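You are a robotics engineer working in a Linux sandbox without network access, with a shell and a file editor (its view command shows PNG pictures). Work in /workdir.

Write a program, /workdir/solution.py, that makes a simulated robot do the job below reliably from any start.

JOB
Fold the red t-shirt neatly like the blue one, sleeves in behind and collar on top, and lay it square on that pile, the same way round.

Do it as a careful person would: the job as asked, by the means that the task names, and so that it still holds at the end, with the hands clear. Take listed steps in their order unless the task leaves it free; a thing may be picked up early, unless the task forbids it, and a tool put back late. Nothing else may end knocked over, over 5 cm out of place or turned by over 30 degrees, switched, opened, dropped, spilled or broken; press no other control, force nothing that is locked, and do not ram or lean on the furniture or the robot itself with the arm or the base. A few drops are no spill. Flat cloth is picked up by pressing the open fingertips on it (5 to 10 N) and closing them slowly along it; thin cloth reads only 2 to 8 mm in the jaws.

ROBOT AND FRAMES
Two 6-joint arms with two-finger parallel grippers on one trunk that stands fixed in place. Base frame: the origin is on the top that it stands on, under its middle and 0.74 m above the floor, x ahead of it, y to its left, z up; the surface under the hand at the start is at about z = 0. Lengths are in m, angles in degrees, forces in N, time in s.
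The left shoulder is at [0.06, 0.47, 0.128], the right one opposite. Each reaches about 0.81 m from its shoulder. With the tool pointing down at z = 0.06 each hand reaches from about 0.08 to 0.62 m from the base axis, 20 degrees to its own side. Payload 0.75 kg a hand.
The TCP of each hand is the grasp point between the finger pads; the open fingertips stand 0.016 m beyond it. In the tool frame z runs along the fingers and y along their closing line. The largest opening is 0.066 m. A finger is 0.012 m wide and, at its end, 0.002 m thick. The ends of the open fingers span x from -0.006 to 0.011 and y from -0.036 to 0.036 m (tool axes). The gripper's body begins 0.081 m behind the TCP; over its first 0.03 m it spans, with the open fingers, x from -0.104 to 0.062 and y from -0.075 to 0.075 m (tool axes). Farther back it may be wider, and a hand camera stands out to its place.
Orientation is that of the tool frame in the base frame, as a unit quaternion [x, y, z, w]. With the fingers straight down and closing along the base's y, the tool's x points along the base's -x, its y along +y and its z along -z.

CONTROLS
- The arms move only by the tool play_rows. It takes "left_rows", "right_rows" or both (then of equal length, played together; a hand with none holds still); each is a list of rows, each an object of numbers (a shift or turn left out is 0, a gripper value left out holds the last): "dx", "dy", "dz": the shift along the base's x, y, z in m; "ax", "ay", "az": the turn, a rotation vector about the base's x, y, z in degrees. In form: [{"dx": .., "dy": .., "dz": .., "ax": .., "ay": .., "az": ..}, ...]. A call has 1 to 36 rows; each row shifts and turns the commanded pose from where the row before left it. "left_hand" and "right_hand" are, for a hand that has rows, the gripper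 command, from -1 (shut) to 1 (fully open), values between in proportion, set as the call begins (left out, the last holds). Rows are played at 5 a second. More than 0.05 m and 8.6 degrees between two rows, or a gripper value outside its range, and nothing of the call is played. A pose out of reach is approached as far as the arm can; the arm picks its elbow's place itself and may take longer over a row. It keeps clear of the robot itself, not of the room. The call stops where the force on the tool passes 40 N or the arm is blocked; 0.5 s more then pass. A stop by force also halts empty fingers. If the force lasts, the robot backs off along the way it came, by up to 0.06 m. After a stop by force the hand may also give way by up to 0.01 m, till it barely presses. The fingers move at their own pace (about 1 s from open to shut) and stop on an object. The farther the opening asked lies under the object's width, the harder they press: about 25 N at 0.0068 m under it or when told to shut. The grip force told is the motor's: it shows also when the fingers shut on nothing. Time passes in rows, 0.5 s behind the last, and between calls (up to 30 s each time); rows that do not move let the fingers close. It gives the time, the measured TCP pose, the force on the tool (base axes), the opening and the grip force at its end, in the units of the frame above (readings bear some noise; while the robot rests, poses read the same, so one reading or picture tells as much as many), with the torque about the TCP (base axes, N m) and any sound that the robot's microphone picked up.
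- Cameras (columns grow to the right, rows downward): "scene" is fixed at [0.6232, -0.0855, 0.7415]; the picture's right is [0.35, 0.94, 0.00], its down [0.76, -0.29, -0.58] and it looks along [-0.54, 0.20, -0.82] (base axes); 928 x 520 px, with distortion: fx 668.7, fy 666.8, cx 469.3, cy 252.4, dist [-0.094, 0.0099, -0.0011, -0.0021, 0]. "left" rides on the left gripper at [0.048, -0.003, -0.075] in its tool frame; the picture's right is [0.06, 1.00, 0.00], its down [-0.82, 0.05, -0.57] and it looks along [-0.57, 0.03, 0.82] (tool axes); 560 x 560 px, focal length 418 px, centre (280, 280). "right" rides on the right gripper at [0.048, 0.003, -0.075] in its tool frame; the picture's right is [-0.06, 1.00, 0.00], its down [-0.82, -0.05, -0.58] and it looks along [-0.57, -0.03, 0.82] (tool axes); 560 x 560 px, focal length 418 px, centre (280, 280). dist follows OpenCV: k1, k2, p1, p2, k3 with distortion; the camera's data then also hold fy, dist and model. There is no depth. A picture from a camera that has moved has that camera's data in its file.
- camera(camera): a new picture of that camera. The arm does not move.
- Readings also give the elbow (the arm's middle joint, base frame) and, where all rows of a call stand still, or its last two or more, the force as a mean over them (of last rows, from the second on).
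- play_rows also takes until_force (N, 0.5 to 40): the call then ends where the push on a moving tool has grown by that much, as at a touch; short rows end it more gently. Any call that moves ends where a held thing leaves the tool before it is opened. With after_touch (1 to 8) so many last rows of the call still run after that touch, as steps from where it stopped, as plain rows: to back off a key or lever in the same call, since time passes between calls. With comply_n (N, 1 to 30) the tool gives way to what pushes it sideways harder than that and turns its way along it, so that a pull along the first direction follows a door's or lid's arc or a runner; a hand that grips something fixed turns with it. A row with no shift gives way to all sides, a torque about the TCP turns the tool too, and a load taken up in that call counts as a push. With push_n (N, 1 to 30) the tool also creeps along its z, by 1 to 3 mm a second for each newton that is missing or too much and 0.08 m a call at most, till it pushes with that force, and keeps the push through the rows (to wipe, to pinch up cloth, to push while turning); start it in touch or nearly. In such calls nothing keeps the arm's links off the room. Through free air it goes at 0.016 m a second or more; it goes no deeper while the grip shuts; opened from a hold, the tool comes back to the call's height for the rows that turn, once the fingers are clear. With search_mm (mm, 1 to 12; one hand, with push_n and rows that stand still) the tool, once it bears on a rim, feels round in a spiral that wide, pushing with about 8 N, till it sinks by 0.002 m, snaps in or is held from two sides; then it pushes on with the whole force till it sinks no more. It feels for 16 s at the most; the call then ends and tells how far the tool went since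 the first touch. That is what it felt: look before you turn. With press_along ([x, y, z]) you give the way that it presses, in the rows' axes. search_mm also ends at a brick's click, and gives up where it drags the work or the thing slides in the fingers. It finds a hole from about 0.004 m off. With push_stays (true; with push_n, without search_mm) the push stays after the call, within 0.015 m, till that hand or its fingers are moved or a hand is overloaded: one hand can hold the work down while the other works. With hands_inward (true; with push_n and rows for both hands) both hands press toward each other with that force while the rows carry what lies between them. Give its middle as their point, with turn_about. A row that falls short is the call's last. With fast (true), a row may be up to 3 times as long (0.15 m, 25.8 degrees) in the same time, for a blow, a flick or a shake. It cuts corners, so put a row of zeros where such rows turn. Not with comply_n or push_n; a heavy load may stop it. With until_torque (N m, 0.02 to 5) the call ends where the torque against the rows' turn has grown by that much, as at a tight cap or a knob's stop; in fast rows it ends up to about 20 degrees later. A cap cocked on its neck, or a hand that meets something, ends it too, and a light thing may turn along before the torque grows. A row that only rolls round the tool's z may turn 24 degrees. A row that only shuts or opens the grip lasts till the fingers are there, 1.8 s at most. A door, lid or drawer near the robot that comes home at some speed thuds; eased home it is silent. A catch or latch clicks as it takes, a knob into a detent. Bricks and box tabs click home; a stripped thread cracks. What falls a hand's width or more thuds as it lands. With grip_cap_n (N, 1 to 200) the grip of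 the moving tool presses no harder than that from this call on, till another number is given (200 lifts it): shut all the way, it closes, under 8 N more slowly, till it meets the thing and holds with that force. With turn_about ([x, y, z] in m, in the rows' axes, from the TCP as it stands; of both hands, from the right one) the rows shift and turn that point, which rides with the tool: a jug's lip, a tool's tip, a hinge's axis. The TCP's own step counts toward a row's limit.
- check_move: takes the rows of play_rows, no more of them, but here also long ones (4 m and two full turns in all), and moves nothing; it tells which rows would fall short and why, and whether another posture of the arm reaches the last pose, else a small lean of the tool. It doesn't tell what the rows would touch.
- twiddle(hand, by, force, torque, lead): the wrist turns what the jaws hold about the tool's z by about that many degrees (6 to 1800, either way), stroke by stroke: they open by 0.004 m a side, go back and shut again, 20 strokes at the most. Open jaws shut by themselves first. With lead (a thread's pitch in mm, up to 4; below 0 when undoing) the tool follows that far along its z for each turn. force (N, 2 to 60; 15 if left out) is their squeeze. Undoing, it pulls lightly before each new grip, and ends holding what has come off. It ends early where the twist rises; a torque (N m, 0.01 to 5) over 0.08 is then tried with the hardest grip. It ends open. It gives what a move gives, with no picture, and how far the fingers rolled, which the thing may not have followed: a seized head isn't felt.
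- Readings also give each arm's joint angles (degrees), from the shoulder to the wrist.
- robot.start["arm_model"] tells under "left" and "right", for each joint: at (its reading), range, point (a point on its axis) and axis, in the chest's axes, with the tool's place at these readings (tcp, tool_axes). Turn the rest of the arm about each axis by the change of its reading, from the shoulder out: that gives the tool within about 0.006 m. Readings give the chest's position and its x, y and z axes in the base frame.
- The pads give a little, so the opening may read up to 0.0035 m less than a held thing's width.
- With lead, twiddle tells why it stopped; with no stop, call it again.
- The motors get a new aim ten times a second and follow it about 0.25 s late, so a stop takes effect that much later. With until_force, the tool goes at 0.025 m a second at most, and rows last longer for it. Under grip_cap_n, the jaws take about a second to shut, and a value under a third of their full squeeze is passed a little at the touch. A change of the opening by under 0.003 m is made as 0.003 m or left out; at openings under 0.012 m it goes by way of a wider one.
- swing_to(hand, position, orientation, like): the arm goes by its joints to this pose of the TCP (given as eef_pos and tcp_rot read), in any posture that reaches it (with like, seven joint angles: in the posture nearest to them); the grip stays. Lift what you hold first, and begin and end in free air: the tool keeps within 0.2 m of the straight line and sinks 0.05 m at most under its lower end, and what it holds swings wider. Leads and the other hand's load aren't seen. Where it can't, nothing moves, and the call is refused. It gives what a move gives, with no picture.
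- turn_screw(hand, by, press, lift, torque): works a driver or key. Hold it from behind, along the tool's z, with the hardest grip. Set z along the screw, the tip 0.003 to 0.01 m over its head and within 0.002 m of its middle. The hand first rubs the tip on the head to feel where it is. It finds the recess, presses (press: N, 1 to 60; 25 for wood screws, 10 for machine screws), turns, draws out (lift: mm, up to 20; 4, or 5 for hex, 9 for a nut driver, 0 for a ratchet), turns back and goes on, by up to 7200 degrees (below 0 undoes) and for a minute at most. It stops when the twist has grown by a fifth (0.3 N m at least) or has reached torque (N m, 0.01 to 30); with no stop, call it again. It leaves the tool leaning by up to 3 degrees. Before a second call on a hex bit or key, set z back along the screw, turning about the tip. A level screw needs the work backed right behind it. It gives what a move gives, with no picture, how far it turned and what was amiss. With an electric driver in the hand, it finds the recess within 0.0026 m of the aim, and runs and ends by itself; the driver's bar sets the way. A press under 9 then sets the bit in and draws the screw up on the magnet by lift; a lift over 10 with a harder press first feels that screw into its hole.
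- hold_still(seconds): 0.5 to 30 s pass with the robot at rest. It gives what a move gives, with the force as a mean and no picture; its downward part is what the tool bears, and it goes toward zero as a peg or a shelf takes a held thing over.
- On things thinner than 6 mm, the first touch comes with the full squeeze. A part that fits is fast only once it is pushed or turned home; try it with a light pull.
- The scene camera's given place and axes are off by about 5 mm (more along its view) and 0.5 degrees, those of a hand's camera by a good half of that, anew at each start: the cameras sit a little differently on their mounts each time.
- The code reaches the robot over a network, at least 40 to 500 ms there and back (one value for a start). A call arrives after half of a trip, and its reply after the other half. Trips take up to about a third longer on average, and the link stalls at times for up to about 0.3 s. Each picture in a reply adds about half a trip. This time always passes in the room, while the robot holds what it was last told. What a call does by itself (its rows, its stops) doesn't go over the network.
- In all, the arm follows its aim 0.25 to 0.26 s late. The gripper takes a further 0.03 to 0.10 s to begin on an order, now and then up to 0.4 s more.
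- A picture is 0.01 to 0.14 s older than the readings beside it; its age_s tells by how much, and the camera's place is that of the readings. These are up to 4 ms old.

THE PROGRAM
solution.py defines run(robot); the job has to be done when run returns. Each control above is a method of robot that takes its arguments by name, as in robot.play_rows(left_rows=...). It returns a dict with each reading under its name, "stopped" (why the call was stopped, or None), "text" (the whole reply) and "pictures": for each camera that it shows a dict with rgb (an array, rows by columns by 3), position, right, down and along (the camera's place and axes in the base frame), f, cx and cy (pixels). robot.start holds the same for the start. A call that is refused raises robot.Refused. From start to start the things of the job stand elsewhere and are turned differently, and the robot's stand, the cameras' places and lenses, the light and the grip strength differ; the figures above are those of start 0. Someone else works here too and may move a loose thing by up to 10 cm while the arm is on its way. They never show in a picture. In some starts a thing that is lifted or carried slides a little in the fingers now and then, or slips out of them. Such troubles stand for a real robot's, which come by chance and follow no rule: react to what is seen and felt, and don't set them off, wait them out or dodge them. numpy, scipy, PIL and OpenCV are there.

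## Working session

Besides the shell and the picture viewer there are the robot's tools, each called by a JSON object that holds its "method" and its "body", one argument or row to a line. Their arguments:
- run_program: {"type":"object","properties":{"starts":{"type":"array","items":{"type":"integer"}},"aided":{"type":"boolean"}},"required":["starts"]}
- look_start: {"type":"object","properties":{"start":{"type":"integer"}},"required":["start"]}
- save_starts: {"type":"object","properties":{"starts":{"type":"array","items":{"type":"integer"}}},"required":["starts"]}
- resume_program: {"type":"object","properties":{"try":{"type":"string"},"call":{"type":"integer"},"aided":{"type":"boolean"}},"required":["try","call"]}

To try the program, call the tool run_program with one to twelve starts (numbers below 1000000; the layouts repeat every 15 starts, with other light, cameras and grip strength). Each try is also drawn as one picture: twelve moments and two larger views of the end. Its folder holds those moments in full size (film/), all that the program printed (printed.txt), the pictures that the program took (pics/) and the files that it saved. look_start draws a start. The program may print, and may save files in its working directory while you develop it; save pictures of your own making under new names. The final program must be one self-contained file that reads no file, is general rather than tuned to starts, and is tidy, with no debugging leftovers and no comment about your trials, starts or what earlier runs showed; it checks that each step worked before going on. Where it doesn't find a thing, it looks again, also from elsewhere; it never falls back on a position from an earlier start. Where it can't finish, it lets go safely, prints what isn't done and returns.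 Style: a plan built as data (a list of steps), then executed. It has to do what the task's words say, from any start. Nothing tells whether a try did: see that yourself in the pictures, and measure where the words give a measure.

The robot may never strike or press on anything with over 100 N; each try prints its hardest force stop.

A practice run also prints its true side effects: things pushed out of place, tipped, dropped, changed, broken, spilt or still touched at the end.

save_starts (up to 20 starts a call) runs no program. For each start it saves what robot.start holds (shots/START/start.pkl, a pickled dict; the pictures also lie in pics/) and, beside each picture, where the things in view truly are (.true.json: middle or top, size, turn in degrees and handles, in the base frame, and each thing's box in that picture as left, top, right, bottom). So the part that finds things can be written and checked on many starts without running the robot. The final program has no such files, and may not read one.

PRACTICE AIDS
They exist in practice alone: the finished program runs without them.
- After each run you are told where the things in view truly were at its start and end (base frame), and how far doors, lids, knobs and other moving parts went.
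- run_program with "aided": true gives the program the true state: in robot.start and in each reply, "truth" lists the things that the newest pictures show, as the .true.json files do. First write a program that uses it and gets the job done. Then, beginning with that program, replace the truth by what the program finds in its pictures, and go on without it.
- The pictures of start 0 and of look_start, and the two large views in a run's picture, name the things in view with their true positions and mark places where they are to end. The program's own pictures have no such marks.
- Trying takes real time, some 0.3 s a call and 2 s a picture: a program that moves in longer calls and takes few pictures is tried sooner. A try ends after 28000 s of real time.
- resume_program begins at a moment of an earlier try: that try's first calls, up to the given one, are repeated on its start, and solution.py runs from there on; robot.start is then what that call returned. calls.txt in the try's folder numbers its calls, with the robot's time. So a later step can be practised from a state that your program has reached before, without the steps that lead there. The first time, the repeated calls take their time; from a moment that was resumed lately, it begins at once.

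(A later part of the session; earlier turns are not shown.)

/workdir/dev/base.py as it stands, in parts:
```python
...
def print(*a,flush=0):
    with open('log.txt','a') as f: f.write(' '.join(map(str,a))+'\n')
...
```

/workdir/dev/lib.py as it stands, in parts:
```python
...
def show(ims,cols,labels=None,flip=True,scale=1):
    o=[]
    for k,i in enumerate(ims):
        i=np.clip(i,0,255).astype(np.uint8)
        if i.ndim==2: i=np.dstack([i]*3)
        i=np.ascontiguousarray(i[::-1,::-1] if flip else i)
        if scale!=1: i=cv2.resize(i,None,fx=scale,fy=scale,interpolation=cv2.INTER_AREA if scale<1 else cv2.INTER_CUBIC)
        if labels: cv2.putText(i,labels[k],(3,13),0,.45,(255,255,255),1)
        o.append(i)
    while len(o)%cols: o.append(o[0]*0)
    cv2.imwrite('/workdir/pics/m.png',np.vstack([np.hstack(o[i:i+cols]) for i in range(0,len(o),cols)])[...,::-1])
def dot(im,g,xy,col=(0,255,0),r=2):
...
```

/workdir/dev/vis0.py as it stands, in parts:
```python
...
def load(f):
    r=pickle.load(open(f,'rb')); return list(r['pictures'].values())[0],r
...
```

```bash
cd /workdir && cat dev/hook.py && cat dev/sum.py && ls runs | tail -30 && ls runs/018_start33
```

```text
# ---- development hook
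import pickle, time, traceback, collections
VAR = {}
TAG = ['start']; T0 = time.time()
np.set_printoptions(precision=3, suppress=True, linewidth=200, legacy='1.25')
def _f(a):
    if isinstance(a, (float, np.floating)): return '%.3f' % a
    if isinstance(a, (list, tuple)): return '(' + ' '.join(map(_f, a)) + ')'
    return str(a)
def note(*a):
    if a == ('',) * len(a) if all(isinstance(x, str) for x in a) else False: return
    with open('log.txt', 'a') as f: f.write('[%d] %s ' % (time.time() - T0, TAG[0]) + ' '.join(map(_f, a)) + '\n')
class Spy:
    def __init__(s, r):
        s.r = r; s.start = r.start; s.Refused = r.Refused; s.last = r.start; s.n = 0; s.truth = {}; s.keep(r.start)
    def keep(s, r):
        for t in r.get('truth') or []: s.truth[t['name']] = t
    def play_rows(s, **k):
        if time.time() - T0 > VAR.get('wall', 1e9): raise Enough
        s.n += 1; before = s.last; r = s.last = s.r.play_rows(**k)
        o = []
        for h in HANDS:
            if h + '_rows' in k:
                g = np.array(before[h + '_eef_pos']) + np.sum([[x['dx'], x['dy'], x['dz']] for x in k[h + '_rows']], 0)
                p = as_pose(h, np.array(r[h + '_eef_pos']), Rotation.from_quat(r[h + '_tcp_rot']))
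                o += [h[0], p[:3], p[3:].round().astype(int), 'e', ((r[h + '_eef_pos'] - g) * 1000).round().astype(int), 'F', np.round(r[h + '_force']).astype(int), 'w%.1f' % (1000 * r[h + '_width'])]
        note('#%d t%.0f' % (s.n, r['t']), *o, r['stopped'] or '', *[l for l in r['text'].split('\n') if 'reach' in l or 'sound' in l])
        return r
    def camera(s, camera):
        s.n += 1; r = s.r.camera(camera=camera); s.keep(r)
        near = camera != 'scene' and s.last[camera + '_eef_pos'][2] < .3
        pickle.dump(dict(r, last={k: v for k, v in s.last.items() if k != 'pictures'}), open(f'shot_{s.n:03d}_{camera}_{"near" * bool(near)}{TAG[0]}.pkl', 'wb'))
        if camera == 'right' and not near and s.truth: note('#%d truth' % s.n, {k: v for k, v in s.truth.get('red merino t-shirt', {}).items() if k not in ('name', 'box', 'centre')})
        if camera == 'right' and not near and s.truth and 'pile' in TAG[0]: note('slabs', [(np.array(t['centre'][:2]), t.get('yaw')) for n, t in s.truth.items() if n.startswith('folded')])
        return r
_run = run
def run(robot):
    key = tuple(np.round(robot.start['left_eef_pos'], 4)); s = KEYS.get(key)
    VAR.update(TABLE_OF_VARS.get('all', {})); VAR.update(TABLE_OF_VARS.get(s, {})); note('start', s, VAR)
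    spy = Spy(robot)
    try: _run(spy)
    except Enough: print('enough')
    except Exception as e: note('CRASH', traceback.format_exc()); print('CRASH', repr(e)[:100])
    TAG[0] = 'end'; spy.camera('scene')
class Enough(BaseException): pass
import glob,sys,re
run=int(sys.argv[1]); keys=sys.argv[2].split(',')
for D in sorted(glob.glob(f'/workdir/runs/{run:03d}_*')):
    if len(sys.argv)>3 and D.split('start')[1] not in sys.argv[3].split(','): continue
    L=open(D+'/log.txt').read().split('\n'); print('==',D.split('start')[1],re.sub(r"'wall': \d+,? ?|'",'',L[0][L[0].index('{'):]))
    last=None
    for l in L:
        w=l.split()
        if len(w)>2 and w[1]=='clearbench' and last and 'all' not in keys: break
        if len(w)>2 and w[2] in keys:
            t=re.sub(r'\s+',' ',' '.join(w[2:])).replace('0.','.')
            if t!=last: print('  ',w[1][:7],t[:150])
            last=t
014_start25
014_start26
014_start27
014_start29
015_start15
016_start15
017_start15
017_start16
017_start17
017_start18
017_start19
017_start21
017_start22
017_start23
017_start25
017_start26
017_start27
017_start29
018_start30
018_start31
018_start32
018_start33
018_start35
018_start36
018_start37
018_start39
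018_start40
018_start41
018_start43
018_start56
calls.txt
film
film.png
log.txt
pics
printed.txt
shot_002_left_survey.pkl
shot_003_right_survey.pkl
shot_004_scene_survey.pkl
shot_007_right_survey.pkl
shot_009_right_survey.pkl
shot_012_left_nearspread.pkl
shot_013_right_nearspread.pkl
shot_023_left_spread.pkl
shot_024_right_spread.pkl
shot_027_left_nearlayflat.pkl
shot_028_right_nearlayflat.pkl
shot_038_left_layflat.pkl
shot_039_right_layflat.pkl
shot_042_left_nearfoldfirstside.pkl
shot_043_right_nearfoldfirstside.pkl
shot_053_left_foldfirstside.pkl
shot_054_right_foldfirstside.pkl
shot_057_left_nearfoldsecondside.pkl
shot_058_right_nearfoldsecondside.pkl
shot_068_left_foldsecondside.pkl
shot_069_right_foldsecondside.pkl
shot_072_left_nearturnlengthwise.pkl
shot_073_right_nearturnlengthwise.pkl
shot_082_left_turnlengthwise.pkl
shot_083_right_turnlengthwise.pkl
shot_086_left_nearfoldacross.pkl
shot_087_right_nearfoldacross.pkl
shot_097_left_foldacross.pkl
shot_098_right_foldacross.pkl
shot_101_left_nearslideaside.pkl
shot_102_right_nearslideaside.pkl
shot_107_left_slideaside.pkl
shot_108_right_slideaside.pkl
shot_111_right_lineuppile.pkl
shot_114_right_nearlineuppile.pkl
shot_130_right_lineuppile.pkl
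shot_133_right_nearfetchpile.pkl
shot_147_right_fetchpile.pkl
shot_149_left_layonpile.pkl
shot_150_right_layonpile.pkl
shot_153_left_nearlayonpile.pkl
shot_154_right_nearlayonpile.pkl
shot_169_left_layonpile.pkl
shot_170_right_layonpile.pkl
shot_174_right_nearreturnpile.pkl
shot_184_right_returnpile.pkl
shot_190_left_nearreturnpile.pkl
shot_202_right_returnpile.pkl
shot_223_right_returnpile.pkl
shot_225_right_returnpile.pkl
shot_227_right_returnpile.pkl
shot_241_right_returnpile.pkl
shot_243_right_returnpile.pkl
shot_255_right_returnpile.pkl
shot_257_scene_end.pkl
solution.py
```

```bash
cd /workdir && cat dev/top.py dev/push.py dev/fake.py | head -220
```

```text
# top.py cols size half  RUN:start:tag ...   (tag[@k]: registered top view, k-th occurrence (default first, * all); =pattern: raw picture; ~pattern raw crop round shirt)
from lib import *
cols,size,half=int(sys.argv[1]),int(sys.argv[2]),float(sys.argv[3])
ims=[];lab=[]
def pick(L,k):
    if k=='*': return L
    if '_' in k: a,b=k.split('_'); return L[int(a):int(b)]
    return L[int(k):][:1]
for it in sys.argv[4:]:
  run,ss,tags=it.split(':')
  for s in (ss.split(',') if ss else [d.split('start')[1] for d in sorted(glob.glob(f'/workdir/runs/{int(run):03d}_*'))]):
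   D=glob.glob(f'/workdir/runs/{int(run):03d}_*start{s}')[0]
   for tag in tags.split(','):
    tag,k=(tag+'@0').split('@')[:2]
    if tag[0] in '=~':
        for f in pick(sorted(glob.glob(f'{D}/shot_*{tag[1:]}*.pkl')),k):
            v=loadview(f); im=v.rgb
            if tag[0]=='~':
                n,l,st,ce=cv2.connectedComponentsWithStats(morph(v.red,cv2.MORPH_CLOSE,15).astype(np.uint8))
                if n>1:
                    j=1+st[1:,4].argmax(); h=min(260,max(st[j,2:4])//2+30); c=np.clip(st[j,:2]+st[j,2:4]//2,h,np.array(im.shape[1::-1])-h); im=im[c[1]-h:c[1]+h,c[0]-h:c[0]+h]
            if v.axes[1][2]>.3: im=im[::-1,::-1]
            ims.append(cv2.resize(im,(size,size),interpolation=cv2.INTER_AREA if len(im)>size else cv2.INTER_CUBIC)[::-1,::-1]); lab.append(f'{s} {v.name}')
        continue
    G=[]
    for f in sorted(glob.glob(f'{D}/shot_*_left_{tag}.pkl')):
        g=glob.glob(f'{D}/shot_%03d_right_{tag}.pkl'%(int(f.split('shot_')[1].split('_')[0])+1))
        if g: G.append([f]+g)
    for fs in pick(G,k):
        w=[loadview(f) for f in fs]; register(w); T=w[-1].truth.get('red merino t-shirt'); z=.055 if 'pile' in tag and k!='0' else .008
        S=Shape(w,'red',z); B=S.tightest_box(X); c=B[0]; g=Grid(c-half,c+half,2*half/size)
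        A=[v.from_above(('rgb','clear'),g,z) for v in w]
        im=np.ascontiguousarray(sum(a*m[...,None] for a,m in A)/np.maximum(1,sum(m*1. for a,m in A))[...,None])
        if T:
            for q,col in zip(T['own_corners']+[T['neck']],[(0,255,0)]*2+[(0,255,255)]*2+[(255,255,0)]): dot(im,g,q,col)
        for x in np.arange(0,.7,.05):
            for y in np.arange(-.8,.5,.05): dot(im,g,(x,y),(255,255,255),0)
        ims.append(im); lab.append(f'{s} {tag[:7]} {w[0].name[:3]} %.3fx%.3f'%B[2:]+(' z%.3f'%T['top_z'] if T else ''))
show(ims,cols,lab)
import re,glob,sys,numpy as np
np.set_printoptions(precision=0,suppress=True)
for D in sorted(glob.glob('/workdir/runs/%03d_*'%int(sys.argv[1]))):
    if len(sys.argv)>2 and D.split('start')[1] not in sys.argv[2].split(','): continue
    print('==',D.split('start')[1]); P=None; R=[]
    for l in open(D+'/log.txt'):
        w=l.split()
        if len(w)<3: continue
        if w[2]=='pile':
            a,b=[np.array(x.split(),float) for x in re.findall(r'\[([^\]]*)\]',l)[1:3]]; h=np.degrees(np.arctan2(b[1],b[0]))
            if R and P: print('  ',w[1][:6],R[0][0],'from',1000*P[0],'finger',1000*(R[-1][1]-R[0][1])[:2],'pile',1000*(a-P[0]),'yaw %d>%d'%(R[0][2][0],R[-1][2][0]),'head %.0f>%.0f'%(P[1],h),'z %d..%d'%(1000*min(r[1][2] for r in R),1000*max(r[1][2] for r in R)),'F',max(np.abs(r[3]).max() for r in R))
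            P=(a,h); R=[]
        elif w[1] in('lineuppile','fetchpile','returnpile','clearbench','pushpileout'):
            m=re.findall(r' ([lr]) \[([^\]]*)\] \[([^\]]*)\] e \[[^\]]*\] F \[([^\]]*)\]',l)
            if len(m)==1:
                r=[m[0][0]]+[np.array(x.split(),float) for x in m[0][1:]]
                if r[1][2]<.03: R.append(r)
# dry run: ideal arm, pictures replayed from an earlier try (checks for crashes, reach, clearance)
import sys,glob,pickle,os,numpy as np
os.makedirs('/tmp/fake',exist_ok=True); os.chdir('/tmp/fake'); os.system('rm -f *')
exec(open('/workdir/solution.py').read())
class Fake:
    Refused=KeyboardInterrupt
    def __init__(s,start,pics):
        s.start=pickle.load(open(f'/workdir/shots/{start}/start.pkl','rb')); s.r={k:v for k,v in s.start.items() if k!='pictures'}; s.r['text']=''; s.pics=pics
    def play_rows(s,**k):
        r=s.r=dict(s.r); n=len(k.get('left_rows') or k['right_rows']); worst=[1,0,0,0]
        for i in range(n):
            for h in HANDS:
                if h+'_rows' in k:
                    x=k[h+'_rows'][i]; d=np.array([x[a] for a in ('dx','dy','dz')]); a=np.array([x[a] for a in ('ax','ay','az')]); m=3 if k.get('fast') else 1
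                    assert np.linalg.norm(d)<=.05*m and np.linalg.norm(a)<=8.6*m
                    r[h+'_eef_pos']=r[h+'_eef_pos']+d; r[h+'_tcp_rot']=(Rotation.from_rotvec(a,degrees=True)*Rotation.from_quat(r[h+'_tcp_rot'])).as_quat()
                    if h+'_hand' in k: r[h+'_width']=max(.003,(k[h+'_hand']+1)*.033)
            P={h:as_pose(h,np.array(r[h+'_eef_pos']),Rotation.from_quat(r[h+'_tcp_rot'])) for h in HANDS}; worst[0]=min(worst[0],gap_between(P))
            for h in HANDS:
                w,_,p,ro=posture(h,P[h]); worst[1:]=np.maximum(worst[1:],[np.linalg.norm(w),np.linalg.norm(p)+200*(np.linalg.norm(p)<14),abs(ro)])
        if worst[0]<.012 or worst[1]>.597 or worst[2]>123 or worst[3]>170: print('  !!',TAG[0],np.array(worst),P)
        return r
    def camera(s,camera): return s.pics(s,camera)

YP={0:-.384,1:-.534,2:-.534,3:-.584,4:-.434,5:-.584,6:-.284,7:-.584,8:-.534,9:-.534,10:-.434,11:-.184,12:-.384,13:-.484,14:-.484}
class FV:
    def __init__(s,P): s.P=P
    def from_above(s,layers,grid=TABLE,z=0):
        def m(p): return cv2.fillPoly(np.zeros(grid.shape,np.uint8),[np.round((np.array(p)-grid.low)/grid.cell).astype(np.int32)[:,::-1]],1)>0
        L=dict(red=m(s.P['red']),blue=m(s.P['blue']),clear=np.ones(grid.shape,bool)); L['wood']=~L['blue']&(grid.xy[...,1]<YP[st]+.715)
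        return [L[l] for l in layers]
def rect(c,a,b): return np.array(c)+np.array([(-a,-b),(a,-b),(a,b),(-a,b)])/2
def views_of(self,target,hands):
    A=self.arms; A.park([h for h in HANDS if h not in hands])
    A.play([A.raised(hands,.15),{h:view_pose(h,target,len(hands)==2) for h in hands}],step=.07,turn=16,opening=.066,fast=True)
    t=TAG[0]; J=JOB[0]; y=J.bench[1]; n=W[t]=W.get(t,0)+1
    if t=='survey': W['blue']=rect((.335 if st%15 in(1,9) else .385,YP[st%15]),.19,.172); W['red']=np.array([(.1,0),(.01,.11),(-.09,0),(.03,-.11)])+(.36,YP[st%15]+.39)
    if t=='spread': W['red']=rect((.34,y),.26,.29) if not(BAD and n<3) else [rect((.4,y),.2,.1),np.array([(.56,y+np.sign(y)*.15),(.4,y-np.sign(y)*.04),(.18,y-np.sign(y)*.15),(.35,y+np.sign(y)*.04)])][n-1]
    if t=='layflat': W['red']=rect((.315 if J.up[0]>0 else .36,y),.38,.29); W['c']=np.array([.45 if J.up[0]>0 else .22,y]); W['cl']=.3 if BAD and n==1 else .8
    if t=='foldfirstside': W['y']=target[1]; a=J.folded_side[0]; u=J.up[1]; W['red']=np.array([(0,-.19),(.23,-.19),(.23,.03),(.29,.04),(.31,.11),(.1,.19),(0,.17)])*(-a,u)+(.35+a*.125,target[1])
    if t=='foldsecondside': W['red']=rect((.35+J.folded_side[0]*.04,W['y']),.17,.385)
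    if t=='turnlengthwise': W['red']=turned(rect((0,0),.385,.17),heading(J.up))+J.whereabouts
    if t in('foldacross','slideaside'): W['red']=turned(rect((0,0),.195,.172),heading(J.up))+J.whereabouts
    if t in('fetchpile','lineuppile') and not np.allclose(target,J.pile.middle): W['blue']=rect(target,.19,.172)
    if t=='layonpile': W['red']=rect(J.whereabouts,.195,.172); W['blue']=rect((0,0),0,0)
    if t=='returnpile': W['red']=rect(target,.2,.172)
    if t in('foldacross','slideaside','layonpile'): W['c']=W['red'].mean(0)
    return [FV(W)]
JOB=[0]; _i=Job.__init__
def init(s,r): _i(s,r); JOB[0]=s
Job.__init__=init; Eyes.views_of=views_of; Arms.view=lambda s,c,p=None:FV(W); Shape.has_moved=lambda s,v:False
Shape.collar=lambda s,up,spine:(W.get('c'),W.get('cl') if s.colour=='red' else up[0]); Spy.camera=lambda s,c:0
for a in sys.argv[1:]:
    BAD=a[-1]=='b'; st=int(a.rstrip('b')); YP[st]=YP[st%15]
    W=dict(red=rect((.36,YP[st]+.39),.2,.2),blue=rect((0,0),0,0)); print('start',a); run(Fake(st,None))
```

```bash
cd /workdir && cat runs/018_start33/printed.txt | head -30; grep -v "#" runs/018_start33/log.txt | cut -c1-220; python3 -c "
import json,glob
for f in glob.glob('shots/3/pics/*.true.json'):
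    print(f)
    for t in json.load(open(f)) if isinstance(json.load(open(f)),list) else json.load(open(f)).get('things',[]): print('  ',{k:v for k,v in t.items() if k!='box'})
"
```

```text
[0] start start None {'wall': 4200}
[0] survey begin
[31] survey pile ([ 0.389 -0.587] [1.    0.017] 0.198 0.182)
[31] survey room (-0.526 0.154) [ 0.34  -0.101]
[31] clearbench begin
[31] spread begin
[31] spread tips as found 0.205 0.027
[40] spread moved 0.000
[42] spread moved 0.000
[473] spread hem [ 0.493 -0.081] [1.    0.027] 0.004 0.293 (([-0.043  0.999] 0.004) ([ 0.043 -0.999] 0.003)) 0.086
[473] layflat begin
[473] layflat hem [ 0.493 -0.081] [1.    0.027] 0.004 0.293 (([-0.043  0.999] 0.004) ([ 0.043 -0.999] 0.003)) 0.086
[485] layflat moved 0.000
[487] layflat moved 0.000
[756] layflat hem [ 0.128 -0.112] [-0.999  0.049] 0.002 0.295 (([-0.045 -0.999] 0.003) ([0.043 0.999] 0.003)) 0.119
[756] layflat clarity 0.805
[756] layflat front skew -0.007 (0.035 0.034)
[756] foldfirstside begin
[756] foldfirstside hem [ 0.129 -0.102] [-0.999  0.049] 0.003 0.294 (([-0.054 -0.999] 0.003) ([0.036 0.999] 0.004)) 0.119
[757] foldfirstside clarity 0.805
[771] foldfirstside moved 0.000
[773] foldfirstside moved 0.000
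[1126] foldfirstside side1 [ 0.214 -0.125] [-1.     0.004] 0.004 waist 0.089 neck 0.083 taper 0.037
[1126] foldsecondside begin
[1126] foldsecondside side1 [ 0.214 -0.125] [-1.     0.004] 0.004 waist 0.089 neck 0.083 taper 0.037
[1134] foldsecondside moved 0.000
[1136] foldsecondside moved 0.000
[1256] foldsecondside neat [ 0.31  -0.119] -90.212 (0.392 0.174) fill 0.922
[1256] turnlengthwise begin
[1256] turnlengthwise neat [ 0.31  -0.119] -90.212 (0.392 0.174) fill 0.922
[1263] turnlengthwise moved 0.000
[1264] turnlengthwise moved 0.000
[1437] turnlengthwise neat [ 0.325 -0.071] -177.500 (0.396 0.175) fill 0.920
[1437] foldacross begin
[1437] foldacross neat [ 0.325 -0.071] -177.500 (0.396 0.175) fill 0.920
[1447] foldacross moved 0.000
[1449] foldacross moved 0.000
[1739] foldacross neat [ 0.441 -0.063] 2.516 (0.208 0.179) fill 0.838
[1739] slideaside begin
[1739] slideaside neat [ 0.441 -0.063] 2.498 (0.208 0.179) fill 0.838
[1749] slideaside moved 0.000
[1751] slideaside moved 0.000
[1927] slideaside neat [ 0.536 -0.096] 0.493 (0.207 0.176) fill 0.850
[1927] lineuppile begin
[1940] lineuppile pile ([ 0.39  -0.588] [0.999 0.044] 0.199 0.182)
[1955] lineuppile moved 0.000
[2022] lineuppile pile ([ 0.311 -0.318] [0.998 0.07 ] 0.199 0.184)
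[2022] fetchpile begin
[2030] fetchpile moved 0.000
[2086] fetchpile pile ([ 0.297 -0.109] [0.994 0.113] 0.200 0.182)
[2086] layonpile begin
[2093] layonpile neat [ 0.537 -0.097] 0.107 (0.208 0.176) fill 0.846
[2105] layonpile moved 0.000
[2106] layonpile moved 0.000
[2371] layonpile neat [ 0.295 -0.113] 0.071 (0.204 0.176) fill 0.918
[2372] layonpile laid [-0.002 -0.005] -6.429 (0.213 0.191) collar -0.002 0.720 bare 0.155 0.339
[2372] returnpile begin
[2384] returnpile moved 0.000
[2577] returnpile pile ([ 0.4   -0.101] [0.987 0.159] 0.200 0.182)
[2577] returnpile home [0.01  0.488] 6.665
[2577] returnpile SETBACK the pile is not in its place 
[2580] returnpile begin
[2589] returnpile moved 0.000
[2719] returnpile pile ([ 0.408 -0.216] [0.992 0.128] 0.200 0.182)
[2719] returnpile home [0.018 0.372] 4.872
[2719] returnpile SETBACK the pile is not in its place 
[2722] returnpile begin
[3063] returnpile pile ([ 0.435 -0.476] [0.993 0.117] 0.200 0.182)
[3063] returnpile home [0.046 0.113] 4.220
[3063] returnpile SETBACK the pile is not in its place 
[3066] returnpile begin
[3316] returnpile pile ([ 0.44  -0.597] [0.996 0.091] 0.200 0.182)
[3316] returnpile home [ 0.05  -0.009] 2.734
[3316] returnpile SETBACK the pile is not in its place 
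[3318] returnpile begin
[3406] returnpile pile ([ 0.398 -0.601] [0.991 0.131] 0.200 0.182)
[3406] returnpile home [ 0.008 -0.013] 5.048
shots/3/pics/000_scene.true.json
   {'name': 'red merino t-shirt', 'centre': [0.357, -0.228, 0.023], 'corners': [[0.259, -0.295, 0.004], [0.416, -0.326, 0.024], [0.471, -0.251, 0.013], [0.313, -0.116, 0.005]], 'top_z': 0.06, 'own_corners': [[0.269, -0.251, 0.002], [0.341, -0.307, 0.015], [0.415, -0.315, 0.011], [0.319, -0.128, 0.001]], 'lies_open': 0.24, 'neck': [0.465, -0.259, 0.015]}
   {'name': 'yellow heddle shaft', 'centre': [0.352, 0.208, 0.047], 'size': [0.162, 0.01, 0.082], 'yaw': -90.0, 'tilt': 0, 'foot_top_z': [0.006, 0.088]}
   {'name': 'purple warp beam', 'centre': [0.289, 0.208, 0.016], 'size': [0.166, 0.032, 0.032], 'yaw': -90.0, 'tilt': 0, 'foot_top_z': [0.0, 0.032]}
   {'name': 'white raddle', 'centre': [0.387, 0.208, 0.047], 'size': [0.162, 0.01, 0.082], 'yaw': -90.0, 'tilt': 0, 'foot_top_z': [0.006, 0.088]}
   {'name': 'bare cloth beam', 'centre': [0.225, 0.208, 0.016], 'size': [0.166, 0.032, 0.032], 'yaw': -90.0, 'tilt': 0, 'foot_top_z': [0.0, 0.032]}
   {'name': 'blue heddle shaft', 'centre': [0.422, 0.208, 0.047], 'size': [0.162, 0.01, 0.082], 'yaw': -90.0, 'tilt': 0, 'foot_top_z': [0.006, 0.088]}
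   {'name': 'folded blue t-shirt', 'centre': [0.385, -0.584, 0.03], 'size': [0.18, 0.199, 0.02], 'yaw': -89.0, 'tilt': 0, 'foot_top_z': [0.02, 0.041]}
   {'name': 'red heddle shaft', 'centre': [0.457, 0.208, 0.047], 'size': [0.162, 0.01, 0.082], 'yaw': -90.0, 'tilt': 0, 'foot_top_z': [0.006, 0.088]}
   {'name': 'folded yellow t-shirt', 'centre': [0.391, -0.578, 0.01], 'size': [0.18, 0.199, 0.02], 'yaw': -91.0, 'tilt': 0, 'foot_top_z': [-0.002, 0.022]}
   {'name': 'green heddle shaft', 'centre': [0.492, 0.208, 0.047], 'size': [0.162, 0.01, 0.082], 'yaw': -90.0, 'tilt': 0, 'foot_top_z': [0.006, 0.088]}
   {'name': 'black reed', 'centre': [0.527, 0.208, 0.047], 'size': [0.162, 0.01, 0.082], 'yaw': -90.0, 'tilt': 0, 'foot_top_z': [0.006, 0.088]}
shots/3/pics/000_right.true.json
   {'name': 'red merino t-shirt', 'centre': [0.357, -0.228, 0.023], 'corners': [[0.259, -0.295, 0.004], [0.416, -0.326, 0.024], [0.471, -0.251, 0.013], [0.313, -0.116, 0.005]], 'top_z': 0.06, 'own_corners': [[0.269, -0.251, 0.002], [0.341, -0.307, 0.015], [0.415, -0.315, 0.011], [0.319, -0.128, 0.001]], 'lies_open': 0.24, 'neck': [0.465, -0.259, 0.015]}
   {'name': 'yellow heddle shaft', 'centre': [0.352, 0.208, 0.047], 'size': [0.162, 0.01, 0.082], 'yaw': -90.0, 'tilt': 0, 'foot_top_z': [0.006, 0.088]}
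   {'name': 'purple warp beam', 'centre': [0.289, 0.208, 0.016], 'size': [0.166, 0.032, 0.032], 'yaw': -90.0, 'tilt': 0, 'foot_top_z': [0.0, 0.032]}
   {'name': 'white raddle', 'centre': [0.387, 0.208, 0.047], 'size': [0.162, 0.01, 0.082], 'yaw': -90.0, 'tilt': 0, 'foot_top_z': [0.006, 0.088]}
   {'name': 'bare cloth beam', 'centre': [0.225, 0.208, 0.016], 'size': [0.166, 0.032, 0.032], 'yaw': -90.0, 'tilt': 0, 'foot_top_z': [0.0, 0.032]}
   {'name': 'blue heddle shaft', 'centre': [0.422, 0.208, 0.047], 'size': [0.162, 0.01, 0.082], 'yaw': -90.0, 'tilt': 0, 'foot_top_z': [0.006, 0.088]}
   {'name': 'folded blue t-shirt', 'centre': [0.385, -0.584, 0.03], 'size': [0.18, 0.199, 0.02], 'yaw': -89.0, 'tilt': 0, 'foot_top_z': [0.02, 0.041]}
   {'name': 'red heddle shaft', 'centre': [0.457, 0.208, 0.047], 'size': [0.162, 0.01, 0.082], 'yaw': -90.0, 'tilt': 0, 'foot_top_z': [0.006, 0.088]}
   {'name': 'folded yellow t-shirt', 'centre': [0.391, -0.578, 0.01], 'size': [0.18, 0.199, 0.02], 'yaw': -91.0, 'tilt': 0, 'foot_top_z': [-0.002, 0.022]}
   {'name': 'green heddle shaft', 'centre': [0.492, 0.208, 0.047], 'size': [0.162, 0.01, 0.082], 'yaw': -90.0, 'tilt': 0, 'foot_top_z': [0.006, 0.088]}
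   {'name': 'black reed', 'centre': [0.527, 0.208, 0.047], 'size': [0.162, 0.01, 0.082], 'yaw': -90.0, 'tilt': 0, 'foot_top_z': [0.006, 0.088]}
shots/3/pics/000_left.true.json
   {'name': 'red merino t-shirt', 'centre': [0.357, -0.228, 0.023], 'corners': [[0.259, -0.295, 0.004], [0.416, -0.326, 0.024], [0.471, -0.251, 0.013], [0.313, -0.116, 0.005]], 'top_z': 0.06, 'own_corners': [[0.269, -0.251, 0.002], [0.341, -0.307, 0.015], [0.415, -0.315, 0.011], [0.319, -0.128, 0.001]], 'lies_open': 0.24, 'neck': [0.465, -0.259, 0.015]}
   {'name': 'yellow heddle shaft', 'centre': [0.352, 0.208, 0.047], 'size': [0.162, 0.01, 0.082], 'yaw': -90.0, 'tilt': 0, 'foot_top_z': [0.006, 0.088]}
   {'name': 'purple warp beam', 'centre': [0.289, 0.208, 0.016], 'size': [0.166, 0.032, 0.032], 'yaw': -90.0, 'tilt': 0, 'foot_top_z': [0.0, 0.032]}
   {'name': 'white raddle', 'centre': [0.387, 0.208, 0.047], 'size': [0.162, 0.01, 0.082], 'yaw': -90.0, 'tilt': 0, 'foot_top_z': [0.006, 0.088]}
   {'name': 'bare cloth beam', 'centre': [0.225, 0.208, 0.016], 'size': [0.166, 0.032, 0.032], 'yaw': -90.0, 'tilt': 0, 'foot_top_z': [0.0, 0.032]}
   {'name': 'blue heddle shaft', 'centre': [0.422, 0.208, 0.047], 'size': [0.162, 0.01, 0.082], 'yaw': -90.0, 'tilt': 0, 'foot_top_z': [0.006, 0.088]}
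   {'name': 'folded blue t-shirt', 'centre': [0.385, -0.584, 0.03], 'size': [0.18, 0.199, 0.02], 'yaw': -89.0, 'tilt': 0, 'foot_top_z': [0.02, 0.041]}
   {'name': 'red heddle shaft', 'centre': [0.457, 0.208, 0.047], 'size': [0.162, 0.01, 0.082], 'yaw': -90.0, 'tilt': 0, 'foot_top_z': [0.006, 0.088]}
   {'name': 'folded yellow t-shirt', 'centre': [0.391, -0.578, 0.01], 'size': [0.18, 0.199, 0.02], 'yaw': -91.0, 'tilt': 0, 'foot_top_z': [-0.002, 0.022]}
   {'name': 'green heddle shaft', 'centre': [0.492, 0.208, 0.047], 'size': [0.162, 0.01, 0.082], 'yaw': -90.0, 'tilt': 0, 'foot_top_z': [0.006, 0.088]}
   {'name': 'black reed', 'centre': [0.527, 0.208, 0.047], 'size': [0.162, 0.01, 0.082], 'yaw': -90.0, 'tilt': 0, 'foot_top_z': [0.006, 0.088]}
```

View /workdir/runs/018_start33/film.png

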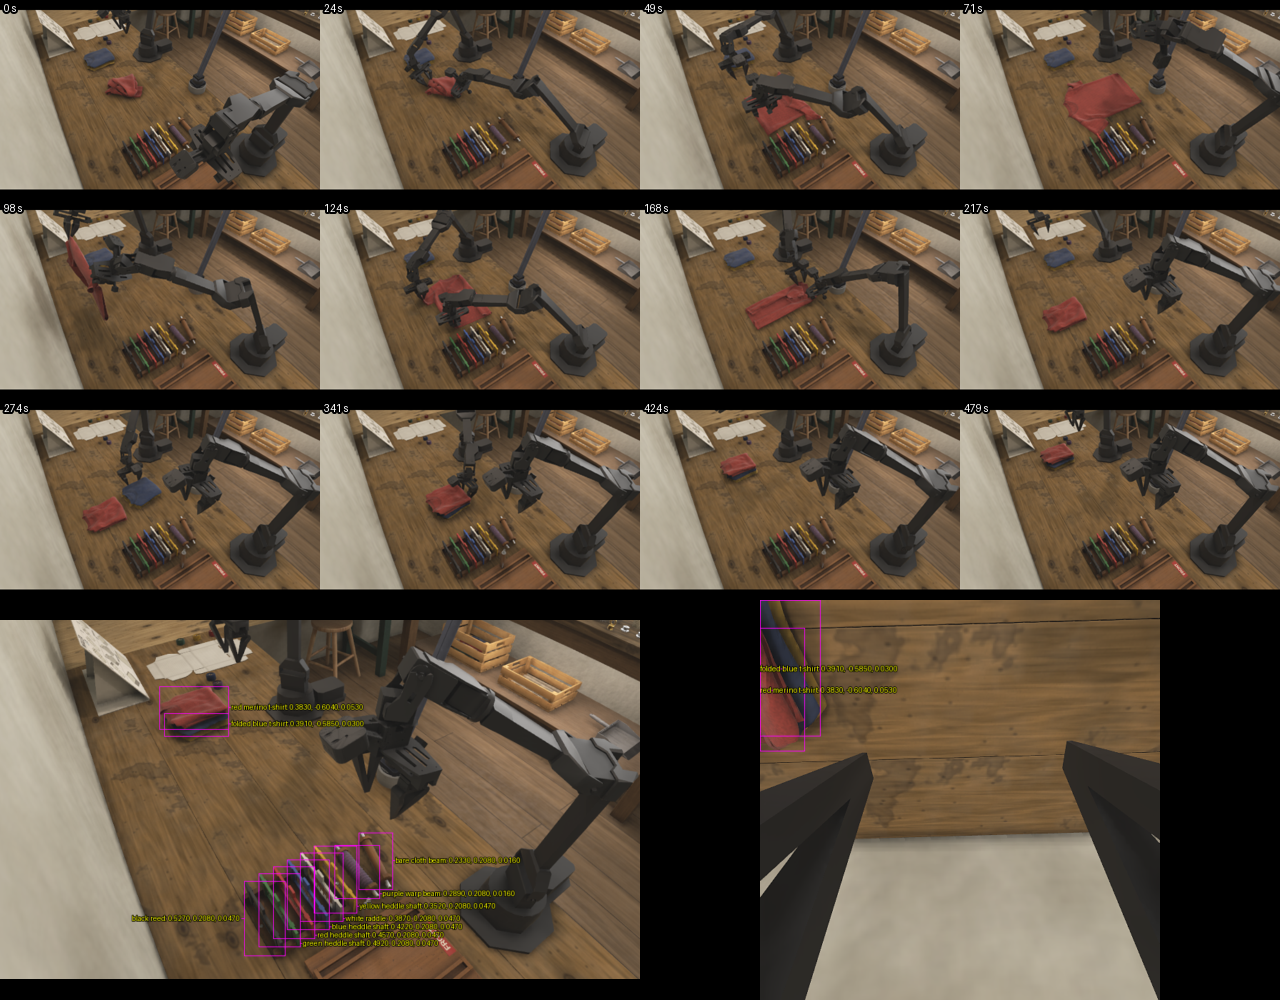

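```bash
cd /workdir && ls runs/018_start33/film && python3 - <<'E'
import cv2,glob,numpy as np
fs=sorted(glob.glob('/workdir/runs/018_start33/film/*.png'))
ims=[]
for f in fs[:12]:
    im=cv2.imread(f); h,w=im.shape[:2]
    c=im[int(.45*h):int(.95*h),int(.35*w):int(.7*w)]
    c=cv2.resize(c,(330,264)); cv2.putText(c,f.split('/')[-1],(3,14),0,.45,(0,255,255)); ims.append(c)
cv2.imwrite('/workdir/pics/m.png',np.vstack([np.hstack(ims[i:i+4]) for i in (0,4,8)]))
E
grep -n "turnlengthwise\|foldsecondside" runs/018_start33/log.txt | cut -c1-230
```

```text
00_0s.png
01_24s.png
02_49s.png
03_71s.png
04_98s.png
05_124s.png
06_168s.png
07_217s.png
08_274s.png
09_341s.png
10_424s.png
11_479s.png
61:[1126] foldsecondside begin
62:[1126] foldsecondside side1 [ 0.214 -0.125] [-1.     0.004] 0.004 waist 0.089 neck 0.083 taper 0.037
63:[1131] foldsecondside #55 t116 l [0.434 0.055 0.163] [-90   2  -7] e [-1  8  3] F [-8  8 -3] w35.9 r [ 0.492 -0.214  0.161] [90 -2  4] e [-6 -1  1] F [-7 -3 -2] w35.9 
64:[1133] foldsecondside #56 t117 l [0.437 0.047 0.064] [-90   1  -6] e [1 0 4] F [-1  1  1] w35.9 r [ 0.502 -0.212  0.064] [90  1  6] e [3 1 4] F [1 1 2] w35.9 
65:[1134] foldsecondside moved 0.000
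66:[1136] foldsecondside moved 0.000
67:[1139] foldsecondside #59 t119 l [0.435 0.046 0.01 ] [-90   0  -6] e [-1 -1  0] F [0 0 1] w35.9 r [ 0.498 -0.213  0.011] [90  0  6] e [0 0 1] F [0 1 1] w35.9 
68:[1151] foldsecondside #60 t121 l [0.435 0.045 0.003] [-90   0  -6] e [ 0 -1 -7] F [0 0 3] w36.2 r [ 0.499 -0.213  0.003] [90  0  6] e [ 1  0 -8] F [1 1 4] w35.9 
69:[1165] foldsecondside #61 t122 l [0.435 0.044 0.002] [-91   0  -6] e [ 0  0 -1] F [ 2 -2  9] w36.2 r [ 0.499 -0.213  0.002] [90  0  6] e [ 0  0 -1] F [ 2  0 10] w36.5 
70:[1181] foldsecondside #62 t124 l [0.431 0.042 0.002] [-91   0  -6] e [-3 -3  0] F [ 0 -2  8] w2.4 r [ 0.5   -0.211  0.002] [90  0  7] e [0 2 0] F [ 1  1 10] w3.5 
71:[1205] foldsecondside #63 t125 l [0.398 0.053 0.024] [-90  -1  -5] e [  2   5 -18] F [ 6 -7 -1] w2.4 r [ 0.416 -0.216  0.066] [90 -1  5] e [  1  -3 -14] F [ 6  3 -1] w3.2 
72:[1232] foldsecondside #64 t128 l [0.342 0.047 0.021] [-91  26  -7] e [ 2  0 11] F [ 1 -2  1] w2.4 r [ 0.3   -0.213  0.023] [90 26  6] e [ 0 -1 13] F [0 1 2] w3.2 
73:[1242] foldsecondside #65 t129 l [0.342 0.047 0.022] [-90  26  -7] e [0 0 0] F [ 2 -2  1] w20.5 r [ 0.3   -0.213  0.022] [90 26  6] e [ 0  0 -1] F [0 0 2] w20.3 
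74:[1250] foldsecondside #66 t130 l [0.292 0.049 0.09 ] [-90  26  -5] e [  0   1 -12] F [ 0 -1 -3] w20.5 r [ 0.25  -0.217  0.092] [90 26  5] e [  0  -4 -10] F [ 1 -1 -3] w20.3 
75:[1253] foldsecondside #67 t134 l [0.206 0.07  0.481] [ 81   2 -71] e [  1 -11   4] F [ 0  0 -3] w65.6 r [ 0.27  -0.106  0.474] [-89   0  49] e [2 9 3] F [-3 -3 -7] w65.3 
76:[1256] foldsecondside neat [ 0.31  -0.119] -90.212 (0.392 0.174) fill 0.922
77:[1256] turnlengthwise begin
78:[1256] turnlengthwise neat [ 0.31  -0.119] -90.212 (0.392 0.174) fill 0.922
79:[1260] turnlengthwise #70 t141 l [0.308 0.037 0.167] [37 -2 -1] e [-2 10  7] F [-5  7 -4] w65.6 r [ 0.308 -0.268  0.167] [163   1  -1] e [-2 -3  7] F [0 0 2] w65.3 
80:[1262] turnlengthwise #71 t143 l [0.312 0.026 0.066] [36  0 -1] e [ 1 -1  6] F [0 0 2] w65.6 r [ 0.307 -0.264  0.062] [164   0   0] e [-2  0  2] F [0 0 2] w65.3 
81:[1263] turnlengthwise moved 0.000
82:[1264] turnlengthwise moved 0.000
83:[1268] turnlengthwise #74 t145 l [0.31  0.027 0.01 ] [36  0  0] e [-1  0  0] F [1 0 2] w65.6 r [ 0.311 -0.265  0.009] [164   0   0] e [ 1  0 -1] F [1 1 1] w65.3 
84:[1280] turnlengthwise #75 t146 l [0.311 0.026 0.003] [37  1  0] e [ 0 -1 -7] F [1 0 5] w65.6 r [ 0.311 -0.264  0.005] [164   0   0] e [ 0  0 -4] F [-1  1  4] w65.3 
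85:[1296] turnlengthwise #76 t147 l [0.311 0.026 0.003] [37  1  0] e [0 0 0] F [1 1 6] w65.6 r [ 0.312 -0.264  0.005] [164   0   0] e [ 0  0 -1] F [ 0 -1  6] w65.3 
86:[1320] turnlengthwise #77 t149 l [0.359 0.022 0.003] [13  0  0] e [-9 -4  0] F [-6  6  4] w65.6 r [ 0.262 -0.244  0.004] [140   0   0] e [ 6 -1  0] F [5 2 6] w65.6 
87:[1350] turnlengthwise #78 t151 l [0.417 0.003 0.003] [-9  8 -1] e [-1 -3  0] F [-6  7  6] w65.6 r [ 0.209 -0.205  0.005] [119   0   0] e [-2 -4  1] F [ 1 -6  6] w65.6 
88:[1379] turnlengthwise #79 t153 l [ 0.455 -0.029  0.006] [-31  18 -11] e [3 2 2] F [-4  3  6] w65.6 r [ 0.184 -0.144  0.005] [97  0  0] e [ 1 -2  0] F [ 0 -5  6] w65.6 
89:[1411] turnlengthwise #80 t155 l [ 0.47  -0.072  0.007] [-53  18 -24] e [4 4 1] F [-6  7  7] w65.6 r [ 0.175 -0.077  0.005] [74  0  0] e [ 0 -1  0] F [ 0 -6  6] w65.6 
90:[1432] turnlengthwise #81 t159 l [0.231 0.083 0.47 ] [ 81   4 -70] e [ 5 -7 -7] F [ 1 -2  0] w65.6 r [ 0.261 -0.103  0.466] [-87   3  54] e [-3  9 -6] F [-4 -2 -5] w65.3 
91:[1437] turnlengthwise neat [ 0.325 -0.071] -177.500 (0.396 0.175) fill 0.920
```

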